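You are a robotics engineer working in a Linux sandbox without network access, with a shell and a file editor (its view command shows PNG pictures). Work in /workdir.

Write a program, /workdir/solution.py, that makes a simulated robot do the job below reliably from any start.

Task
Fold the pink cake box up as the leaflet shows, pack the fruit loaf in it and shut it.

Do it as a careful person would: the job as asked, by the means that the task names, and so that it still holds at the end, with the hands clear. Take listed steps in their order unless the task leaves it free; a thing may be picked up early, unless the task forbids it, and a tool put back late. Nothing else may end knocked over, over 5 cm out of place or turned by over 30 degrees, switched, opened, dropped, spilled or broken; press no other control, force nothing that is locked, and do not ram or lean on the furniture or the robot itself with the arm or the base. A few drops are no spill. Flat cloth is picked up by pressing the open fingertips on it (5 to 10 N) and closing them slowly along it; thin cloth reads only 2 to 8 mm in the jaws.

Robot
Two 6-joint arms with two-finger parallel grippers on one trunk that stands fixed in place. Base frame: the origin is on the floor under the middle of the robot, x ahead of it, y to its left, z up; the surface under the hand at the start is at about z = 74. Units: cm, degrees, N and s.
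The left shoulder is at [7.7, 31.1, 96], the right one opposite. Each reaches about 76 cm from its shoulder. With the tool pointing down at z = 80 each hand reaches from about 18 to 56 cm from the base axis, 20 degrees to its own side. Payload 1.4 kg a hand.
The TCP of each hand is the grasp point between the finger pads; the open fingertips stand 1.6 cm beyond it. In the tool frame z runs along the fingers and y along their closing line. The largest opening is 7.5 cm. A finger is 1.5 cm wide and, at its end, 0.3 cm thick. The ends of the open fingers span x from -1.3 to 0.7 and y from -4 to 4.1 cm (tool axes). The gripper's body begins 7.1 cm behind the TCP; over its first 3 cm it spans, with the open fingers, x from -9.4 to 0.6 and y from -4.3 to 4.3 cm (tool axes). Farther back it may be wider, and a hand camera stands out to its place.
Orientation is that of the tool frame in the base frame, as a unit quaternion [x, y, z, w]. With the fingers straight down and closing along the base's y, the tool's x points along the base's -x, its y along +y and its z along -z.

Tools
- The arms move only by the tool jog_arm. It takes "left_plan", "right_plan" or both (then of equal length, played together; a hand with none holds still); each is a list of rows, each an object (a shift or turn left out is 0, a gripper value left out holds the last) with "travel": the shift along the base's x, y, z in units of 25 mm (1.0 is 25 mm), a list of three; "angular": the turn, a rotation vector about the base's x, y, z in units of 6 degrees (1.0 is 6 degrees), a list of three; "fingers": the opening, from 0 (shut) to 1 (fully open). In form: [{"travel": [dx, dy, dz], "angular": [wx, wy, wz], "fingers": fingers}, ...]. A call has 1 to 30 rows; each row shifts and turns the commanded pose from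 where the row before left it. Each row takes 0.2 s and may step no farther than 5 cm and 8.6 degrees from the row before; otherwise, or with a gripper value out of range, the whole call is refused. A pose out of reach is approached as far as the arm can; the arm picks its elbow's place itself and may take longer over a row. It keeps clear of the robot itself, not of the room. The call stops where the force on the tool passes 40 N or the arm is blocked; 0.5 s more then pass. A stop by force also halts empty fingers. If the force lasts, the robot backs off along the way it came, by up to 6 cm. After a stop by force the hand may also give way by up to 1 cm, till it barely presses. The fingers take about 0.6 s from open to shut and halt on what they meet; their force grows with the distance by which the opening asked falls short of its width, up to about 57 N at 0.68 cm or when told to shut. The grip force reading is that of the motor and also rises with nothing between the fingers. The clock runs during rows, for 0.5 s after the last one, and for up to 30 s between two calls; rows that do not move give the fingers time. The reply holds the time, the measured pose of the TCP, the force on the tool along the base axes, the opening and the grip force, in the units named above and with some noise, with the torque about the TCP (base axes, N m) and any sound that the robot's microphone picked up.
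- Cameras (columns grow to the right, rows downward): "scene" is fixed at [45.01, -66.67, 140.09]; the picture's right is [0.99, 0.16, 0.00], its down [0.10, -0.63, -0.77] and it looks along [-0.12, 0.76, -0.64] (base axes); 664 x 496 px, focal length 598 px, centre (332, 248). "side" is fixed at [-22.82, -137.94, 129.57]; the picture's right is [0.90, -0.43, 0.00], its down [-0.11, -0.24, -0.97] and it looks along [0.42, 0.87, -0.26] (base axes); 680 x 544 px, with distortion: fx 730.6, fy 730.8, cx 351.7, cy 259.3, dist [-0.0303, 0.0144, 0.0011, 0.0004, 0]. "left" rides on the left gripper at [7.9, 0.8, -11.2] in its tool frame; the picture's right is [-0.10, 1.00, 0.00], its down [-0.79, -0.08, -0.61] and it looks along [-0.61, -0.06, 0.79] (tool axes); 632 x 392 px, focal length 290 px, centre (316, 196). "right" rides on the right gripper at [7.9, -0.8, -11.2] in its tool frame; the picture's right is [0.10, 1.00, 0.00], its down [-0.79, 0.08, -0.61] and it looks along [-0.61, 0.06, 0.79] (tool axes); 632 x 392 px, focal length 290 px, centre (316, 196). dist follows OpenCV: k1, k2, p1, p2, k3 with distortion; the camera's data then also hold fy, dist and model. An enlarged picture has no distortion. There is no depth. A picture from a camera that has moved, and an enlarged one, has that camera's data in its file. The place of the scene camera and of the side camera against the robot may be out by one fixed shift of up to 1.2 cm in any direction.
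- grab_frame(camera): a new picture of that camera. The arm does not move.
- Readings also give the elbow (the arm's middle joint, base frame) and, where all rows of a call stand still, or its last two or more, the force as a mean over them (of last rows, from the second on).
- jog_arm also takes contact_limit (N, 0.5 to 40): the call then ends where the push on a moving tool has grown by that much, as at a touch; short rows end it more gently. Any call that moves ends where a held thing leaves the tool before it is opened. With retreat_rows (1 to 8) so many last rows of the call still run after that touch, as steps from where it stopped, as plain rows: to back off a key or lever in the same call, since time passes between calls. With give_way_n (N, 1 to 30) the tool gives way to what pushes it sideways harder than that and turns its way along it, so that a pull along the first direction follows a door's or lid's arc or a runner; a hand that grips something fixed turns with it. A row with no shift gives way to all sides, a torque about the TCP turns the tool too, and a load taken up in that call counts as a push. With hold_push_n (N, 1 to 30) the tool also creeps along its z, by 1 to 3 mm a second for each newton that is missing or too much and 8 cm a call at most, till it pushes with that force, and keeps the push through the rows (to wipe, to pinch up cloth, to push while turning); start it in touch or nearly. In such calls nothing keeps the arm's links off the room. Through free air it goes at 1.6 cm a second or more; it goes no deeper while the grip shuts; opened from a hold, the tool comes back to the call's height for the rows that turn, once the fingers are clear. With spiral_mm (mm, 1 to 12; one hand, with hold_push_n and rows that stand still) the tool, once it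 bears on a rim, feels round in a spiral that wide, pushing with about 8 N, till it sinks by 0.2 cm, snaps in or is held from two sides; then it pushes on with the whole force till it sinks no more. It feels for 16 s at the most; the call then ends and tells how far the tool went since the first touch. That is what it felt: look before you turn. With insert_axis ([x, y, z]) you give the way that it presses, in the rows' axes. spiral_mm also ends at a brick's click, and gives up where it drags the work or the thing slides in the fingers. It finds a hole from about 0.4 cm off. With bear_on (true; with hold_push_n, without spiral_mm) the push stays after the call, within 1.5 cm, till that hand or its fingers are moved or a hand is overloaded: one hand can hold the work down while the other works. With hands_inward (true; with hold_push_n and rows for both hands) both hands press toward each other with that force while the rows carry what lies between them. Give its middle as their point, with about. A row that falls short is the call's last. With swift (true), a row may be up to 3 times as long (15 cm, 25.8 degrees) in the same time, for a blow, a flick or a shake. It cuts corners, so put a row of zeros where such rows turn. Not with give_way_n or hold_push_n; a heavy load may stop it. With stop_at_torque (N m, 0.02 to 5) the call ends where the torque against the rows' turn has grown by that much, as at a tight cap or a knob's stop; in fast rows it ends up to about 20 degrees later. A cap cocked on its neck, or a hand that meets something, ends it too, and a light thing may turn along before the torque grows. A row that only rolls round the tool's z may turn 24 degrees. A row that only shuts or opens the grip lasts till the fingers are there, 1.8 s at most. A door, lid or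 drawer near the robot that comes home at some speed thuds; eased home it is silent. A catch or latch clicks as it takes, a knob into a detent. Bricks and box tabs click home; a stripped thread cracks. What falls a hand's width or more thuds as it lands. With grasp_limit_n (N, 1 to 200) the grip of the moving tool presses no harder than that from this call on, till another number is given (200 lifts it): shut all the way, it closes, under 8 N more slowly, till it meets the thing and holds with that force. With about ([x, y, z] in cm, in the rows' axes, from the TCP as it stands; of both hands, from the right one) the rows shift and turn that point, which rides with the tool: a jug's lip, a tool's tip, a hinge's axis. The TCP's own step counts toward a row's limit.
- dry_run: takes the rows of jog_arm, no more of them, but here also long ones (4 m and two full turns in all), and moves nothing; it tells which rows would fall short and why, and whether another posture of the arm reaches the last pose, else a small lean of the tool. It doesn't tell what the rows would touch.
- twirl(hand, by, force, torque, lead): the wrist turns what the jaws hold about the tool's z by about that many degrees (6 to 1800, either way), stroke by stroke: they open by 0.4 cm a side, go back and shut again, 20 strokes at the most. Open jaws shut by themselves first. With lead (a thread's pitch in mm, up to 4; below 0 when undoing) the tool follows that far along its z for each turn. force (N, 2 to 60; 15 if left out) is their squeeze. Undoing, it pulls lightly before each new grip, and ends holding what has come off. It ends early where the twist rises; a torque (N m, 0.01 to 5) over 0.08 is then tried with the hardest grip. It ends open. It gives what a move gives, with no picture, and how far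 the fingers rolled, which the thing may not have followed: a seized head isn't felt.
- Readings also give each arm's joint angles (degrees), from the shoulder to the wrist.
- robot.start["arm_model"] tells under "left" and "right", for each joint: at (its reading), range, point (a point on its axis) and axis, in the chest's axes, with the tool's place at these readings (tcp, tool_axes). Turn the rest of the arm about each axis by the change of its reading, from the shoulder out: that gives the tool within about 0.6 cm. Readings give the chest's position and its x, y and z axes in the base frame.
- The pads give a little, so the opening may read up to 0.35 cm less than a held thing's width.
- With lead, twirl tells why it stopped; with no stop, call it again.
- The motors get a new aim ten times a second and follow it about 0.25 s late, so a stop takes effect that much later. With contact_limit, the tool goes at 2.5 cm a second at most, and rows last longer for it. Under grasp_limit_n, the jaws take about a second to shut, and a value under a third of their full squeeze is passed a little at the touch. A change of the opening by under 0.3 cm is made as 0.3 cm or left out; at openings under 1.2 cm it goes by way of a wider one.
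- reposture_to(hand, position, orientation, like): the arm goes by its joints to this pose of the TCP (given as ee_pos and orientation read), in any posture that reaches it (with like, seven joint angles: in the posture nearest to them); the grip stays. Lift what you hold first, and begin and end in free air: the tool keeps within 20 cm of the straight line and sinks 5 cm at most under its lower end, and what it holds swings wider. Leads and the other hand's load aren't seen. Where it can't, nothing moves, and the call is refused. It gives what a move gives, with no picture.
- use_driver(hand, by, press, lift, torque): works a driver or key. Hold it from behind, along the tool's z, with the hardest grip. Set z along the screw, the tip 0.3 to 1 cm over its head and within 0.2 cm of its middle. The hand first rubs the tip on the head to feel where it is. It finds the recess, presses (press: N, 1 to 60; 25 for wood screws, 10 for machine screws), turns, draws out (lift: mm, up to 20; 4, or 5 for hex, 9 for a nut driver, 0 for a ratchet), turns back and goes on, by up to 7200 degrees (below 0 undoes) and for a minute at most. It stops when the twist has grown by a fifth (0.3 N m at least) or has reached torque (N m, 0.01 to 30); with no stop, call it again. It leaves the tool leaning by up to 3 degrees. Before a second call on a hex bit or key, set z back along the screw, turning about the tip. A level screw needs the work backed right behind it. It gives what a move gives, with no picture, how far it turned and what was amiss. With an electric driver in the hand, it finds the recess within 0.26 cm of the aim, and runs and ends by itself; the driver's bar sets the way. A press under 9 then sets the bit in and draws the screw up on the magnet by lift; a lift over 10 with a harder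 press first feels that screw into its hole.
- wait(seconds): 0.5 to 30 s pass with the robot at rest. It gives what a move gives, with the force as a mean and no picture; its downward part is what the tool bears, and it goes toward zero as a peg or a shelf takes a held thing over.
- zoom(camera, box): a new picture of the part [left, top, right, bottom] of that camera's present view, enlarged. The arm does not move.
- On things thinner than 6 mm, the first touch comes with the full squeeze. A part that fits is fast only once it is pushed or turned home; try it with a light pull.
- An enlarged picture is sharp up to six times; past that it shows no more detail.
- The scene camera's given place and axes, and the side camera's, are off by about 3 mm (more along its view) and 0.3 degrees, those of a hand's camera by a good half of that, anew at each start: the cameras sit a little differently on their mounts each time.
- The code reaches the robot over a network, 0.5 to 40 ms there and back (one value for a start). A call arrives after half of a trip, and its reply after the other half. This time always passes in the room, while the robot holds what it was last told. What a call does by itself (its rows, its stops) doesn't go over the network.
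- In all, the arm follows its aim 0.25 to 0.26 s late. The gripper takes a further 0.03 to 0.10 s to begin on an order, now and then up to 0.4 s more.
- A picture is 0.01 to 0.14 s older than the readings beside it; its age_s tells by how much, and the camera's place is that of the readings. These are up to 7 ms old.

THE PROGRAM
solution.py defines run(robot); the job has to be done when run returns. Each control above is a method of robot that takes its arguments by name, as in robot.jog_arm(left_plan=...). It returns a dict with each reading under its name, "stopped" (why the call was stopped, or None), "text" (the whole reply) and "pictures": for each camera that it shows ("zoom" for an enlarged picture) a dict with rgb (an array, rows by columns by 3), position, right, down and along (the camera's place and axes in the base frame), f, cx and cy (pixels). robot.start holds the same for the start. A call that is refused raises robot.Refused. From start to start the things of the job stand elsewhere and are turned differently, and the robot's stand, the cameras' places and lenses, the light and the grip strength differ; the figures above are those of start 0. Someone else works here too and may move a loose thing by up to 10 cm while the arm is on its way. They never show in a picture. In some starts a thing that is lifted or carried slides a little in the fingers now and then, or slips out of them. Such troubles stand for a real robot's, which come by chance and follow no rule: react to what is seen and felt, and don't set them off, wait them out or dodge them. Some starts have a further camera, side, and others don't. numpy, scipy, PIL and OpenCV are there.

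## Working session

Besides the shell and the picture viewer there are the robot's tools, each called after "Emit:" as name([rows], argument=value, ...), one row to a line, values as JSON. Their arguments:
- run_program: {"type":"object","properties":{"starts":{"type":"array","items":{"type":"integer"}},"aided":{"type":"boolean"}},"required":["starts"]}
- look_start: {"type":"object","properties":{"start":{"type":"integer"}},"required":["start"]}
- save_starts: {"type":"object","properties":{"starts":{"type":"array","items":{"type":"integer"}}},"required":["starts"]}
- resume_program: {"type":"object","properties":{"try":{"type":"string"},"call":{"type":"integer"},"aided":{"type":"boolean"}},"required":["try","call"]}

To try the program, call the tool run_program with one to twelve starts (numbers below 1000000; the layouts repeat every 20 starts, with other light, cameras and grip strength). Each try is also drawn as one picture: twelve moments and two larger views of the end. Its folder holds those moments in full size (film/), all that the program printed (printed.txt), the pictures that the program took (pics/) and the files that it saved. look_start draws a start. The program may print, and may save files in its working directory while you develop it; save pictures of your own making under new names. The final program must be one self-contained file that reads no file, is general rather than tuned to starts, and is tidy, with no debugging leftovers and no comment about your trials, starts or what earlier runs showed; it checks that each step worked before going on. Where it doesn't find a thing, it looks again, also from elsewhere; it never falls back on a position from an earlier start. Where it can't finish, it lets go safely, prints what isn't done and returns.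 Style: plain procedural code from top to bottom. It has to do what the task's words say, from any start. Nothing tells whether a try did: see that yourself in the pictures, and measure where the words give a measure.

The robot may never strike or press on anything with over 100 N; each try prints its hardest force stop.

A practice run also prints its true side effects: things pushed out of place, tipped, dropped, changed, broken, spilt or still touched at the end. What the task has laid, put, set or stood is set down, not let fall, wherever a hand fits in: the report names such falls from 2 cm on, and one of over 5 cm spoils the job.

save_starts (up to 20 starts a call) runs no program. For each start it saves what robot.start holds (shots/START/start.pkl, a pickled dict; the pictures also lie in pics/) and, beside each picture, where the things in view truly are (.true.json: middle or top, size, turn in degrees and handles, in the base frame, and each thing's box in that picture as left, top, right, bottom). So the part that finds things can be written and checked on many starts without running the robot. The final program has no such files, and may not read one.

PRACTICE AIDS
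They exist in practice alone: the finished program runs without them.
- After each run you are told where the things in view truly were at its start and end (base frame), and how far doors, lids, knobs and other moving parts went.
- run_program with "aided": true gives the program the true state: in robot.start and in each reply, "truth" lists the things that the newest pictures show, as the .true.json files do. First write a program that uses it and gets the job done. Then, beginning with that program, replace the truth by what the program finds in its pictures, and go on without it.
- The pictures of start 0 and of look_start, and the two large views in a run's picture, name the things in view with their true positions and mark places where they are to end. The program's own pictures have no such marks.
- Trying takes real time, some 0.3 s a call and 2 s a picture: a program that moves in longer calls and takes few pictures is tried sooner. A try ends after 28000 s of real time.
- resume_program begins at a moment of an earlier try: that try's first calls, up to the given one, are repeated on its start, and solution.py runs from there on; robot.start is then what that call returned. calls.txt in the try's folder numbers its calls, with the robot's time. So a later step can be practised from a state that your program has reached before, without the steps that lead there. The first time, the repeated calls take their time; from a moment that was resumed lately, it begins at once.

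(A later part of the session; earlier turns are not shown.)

```bash
cd /workdir && md5sum solution.py old/solution_133.py && wc solution.py && ls runs | grep '^133' && ls runs/133_start171 runs/133_start171/pics | tail -60
```

```text
6e06acaf5f2952f6b274ae484c41b4e4  solution.py
6e06acaf5f2952f6b274ae484c41b4e4  old/solution_133.py
 1683 10227 74485 solution.py
133_start162
133_start163
133_start164
133_start165
133_start166
133_start167
133_start168
133_start169
133_start170
133_start171
133_start172
133_start173
498_right.json
498_right.png
500_right.json
500_right.png
501_scene.json
501_scene.png
502_right.json
502_right.png
503_left.json
503_left.png
504_side.json
504_side.png
506_scene.json
506_scene.png
507_right.json
507_right.png
508_left.json
508_left.png
509_side.json
509_side.png
511_scene.json
511_scene.png
512_right.json
512_right.png
513_left.json
513_left.png
514_side.json
514_side.png
521_right.json
521_right.png
527_left.json
527_left.png
528_right.json
528_right.png
532_left.json
532_left.png
533_right.json
533_right.png
536_left.json
536_left.png
537_right.json
537_right.png
544_right.json
544_right.png
546_right.json
546_right.png
548_right.json
548_right.png
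550_right.json
550_right.png
552_right.json
552_right.png
554_right.json
554_right.png
559_right.json
559_right.png
577_left.json
577_left.png
578_right.json
578_right.png
```

```bash
cd /workdir && cat runs/133_start167/printed.txt | head -80; grep -n -i "stop" runs/133_start167/calls.txt | head -30
```

```text
The box is folded, packed and shut.
```

```bash
cd /workdir; ls runs/133_start171 runs/133_start172; ls runs/133_start172/pics | grep png | tail -30; head -5 runs/133_start167/calls.txt; wc -l runs/133_start167/calls.txt; cat runs/133_start171/printed.txt runs/133_start172/printed.txt; cat tools/mont.py
```

```text
runs/133_start171:
calls.txt
film
film.png
pics
printed.txt
solution.py

runs/133_start172:
calls.txt
film
film.png
pics
printed.txt
solution.py
412_right.png
414_right.png
415_scene.png
416_right.png
417_left.png
418_side.png
420_scene.png
421_right.png
422_left.png
423_side.png
425_scene.png
426_right.png
427_left.png
428_side.png
435_right.png
441_left.png
442_right.png
446_left.png
447_right.png
450_left.png
451_right.png
458_right.png
460_right.png
462_right.png
464_right.png
466_right.png
468_right.png
471_right.png
486_left.png
487_right.png
1 2.5 s grab_frame
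2 2.5 s grab_frame
3 2.5 s grab_frame
4 3.5 s jog_arm
5 5.8 s jog_arm
480 runs/133_start167/calls.txt
The box is folded, packed and shut.
The box is folded, packed and shut.
import sys,glob
from PIL import Image,ImageDraw
def mont(files,out,cols=4,scale=1.0,labels=None):
    ims=[Image.open(f).convert('RGB') if isinstance(f,str) else Image.fromarray(f) for f in files]
    w=int(max(i.width for i in ims)*scale);h=int(max(i.height for i in ims)*scale)
    rows=(len(ims)+cols-1)//cols
    M=Image.new('RGB',(w*cols,h*rows))
    for k,i in enumerate(ims):
        i=i.resize((int(i.width*scale),int(i.height*scale)),Image.LANCZOS)
        d=ImageDraw.Draw(i); t=labels[k] if labels else (files[k][-24:] if isinstance(files[k],str) else str(k))
        d.rectangle([0,0,6*len(t)+4,12],fill=(0,0,0)); d.text((2,0),t,fill=(255,255,0))
        M.paste(i,((k%cols)*w,(k//cols)*h))
    M.save(out)
if __name__=='__main__':
    mont(sys.argv[4:],sys.argv[1],int(sys.argv[2]),float(sys.argv[3]))
```

```bash
cd /workdir && python3 tools/mont.py v/chk171.png 3 0.8 runs/133_start171/pics/{511_scene,521_right,528_right,544_right,559_right,578_right}.png runs/133_start172/pics/{425_scene,435_right,442_right,458_right,471_right,487_right}.png; ls runs/133_start171/film; grep -v "grab_frame\|jog_arm$" runs/133_start167/calls.txt | head -30
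```

```text
00_0s.png
01_30s.png
02_51s.png
03_95s.png
04_151s.png
05_222s.png
06_350s.png
07_468s.png
08_583s.png
09_685s.png
10_694s.png
11_776s.png
38 46.4 s reposture_to
43 52.0 s reposture_to
76 112.4 s wait
97 159.8 s wait
116 199.5 s wait
140 245.1 s wait
171 294.6 s wait
238 393.0 s wait
252 419.2 s wait
264 447.0 s wait
294 500.4 s wait
317 544.0 s wait
343 592.6 s wait
475 719.5 s wait
```

View /workdir/v/chk171.png

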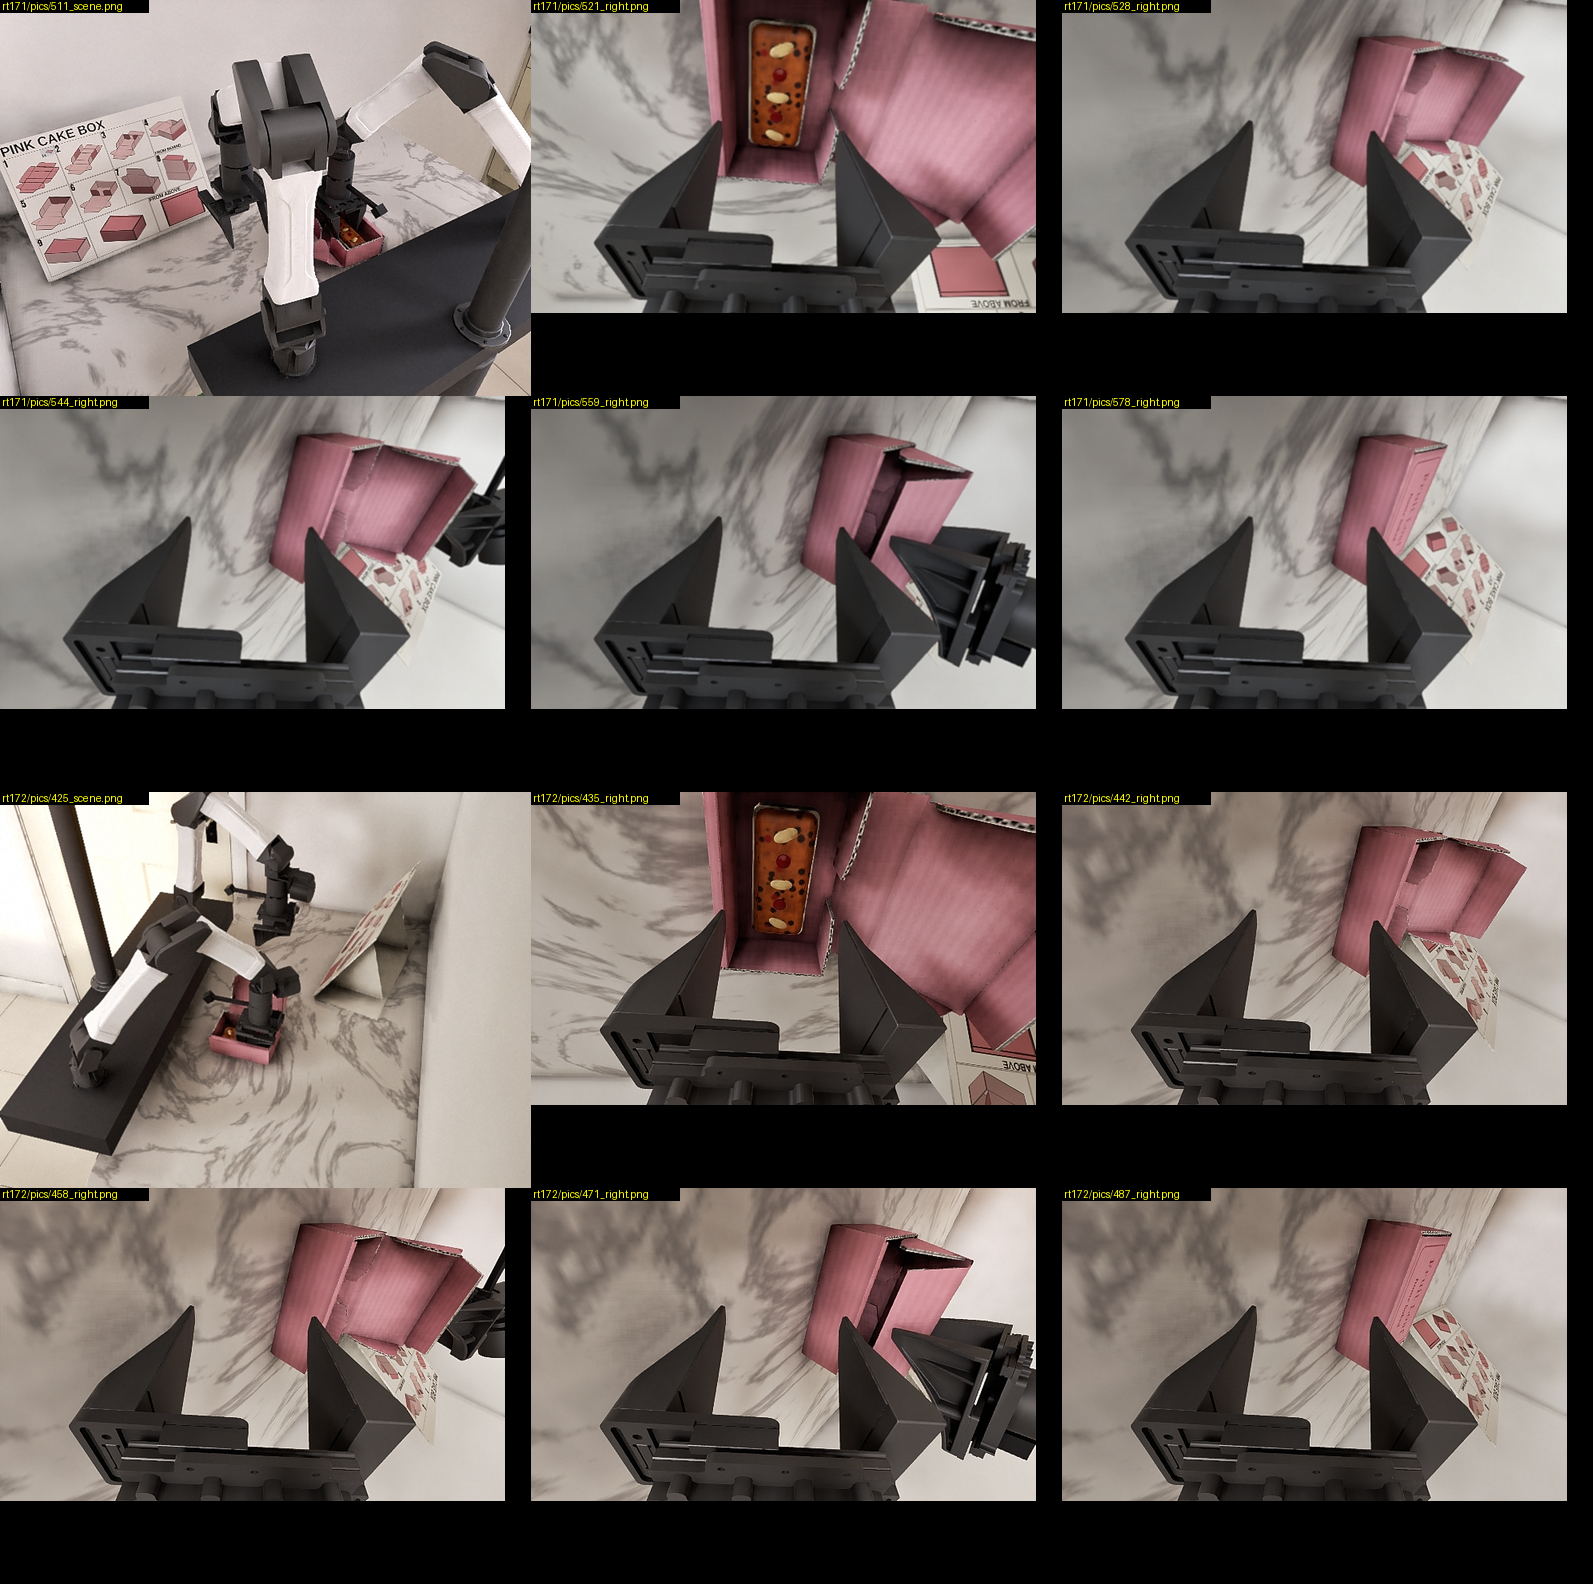

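```bash
cd /workdir && python3 -m py_compile solution.py && echo compiled; cmp solution.py runs/133_start173/solution.py && echo same_as_last_run; grep -n "^import\|^from" solution.py; echo ---; grep -n -i "open(\|imread\|imwrite\|np\.load\|np\.save\|pickle\|truth\|DEV\b\|debug\|TODO\|trial\|earlier run\|start [0-9]" solution.py | cut -c1-160; echo ---; grep -n "print(" solution.py | cut -c1-160; python3 -m pyflakes solution.py 2>&1 | head
```

```text
compiled
same_as_last_run
6:import re
8:import cv2
9:import numpy as np
10:from scipy.spatial.transform import Rotation as Rot
---
---
1681:            print('Could not %s: %s. Not done: %s.' % (what, trouble, ', '.join(s[0] for s in STEPS[k:])))
1683:    print('The box is folded, packed and shut.')
python3.13: No module named pyflakes
```

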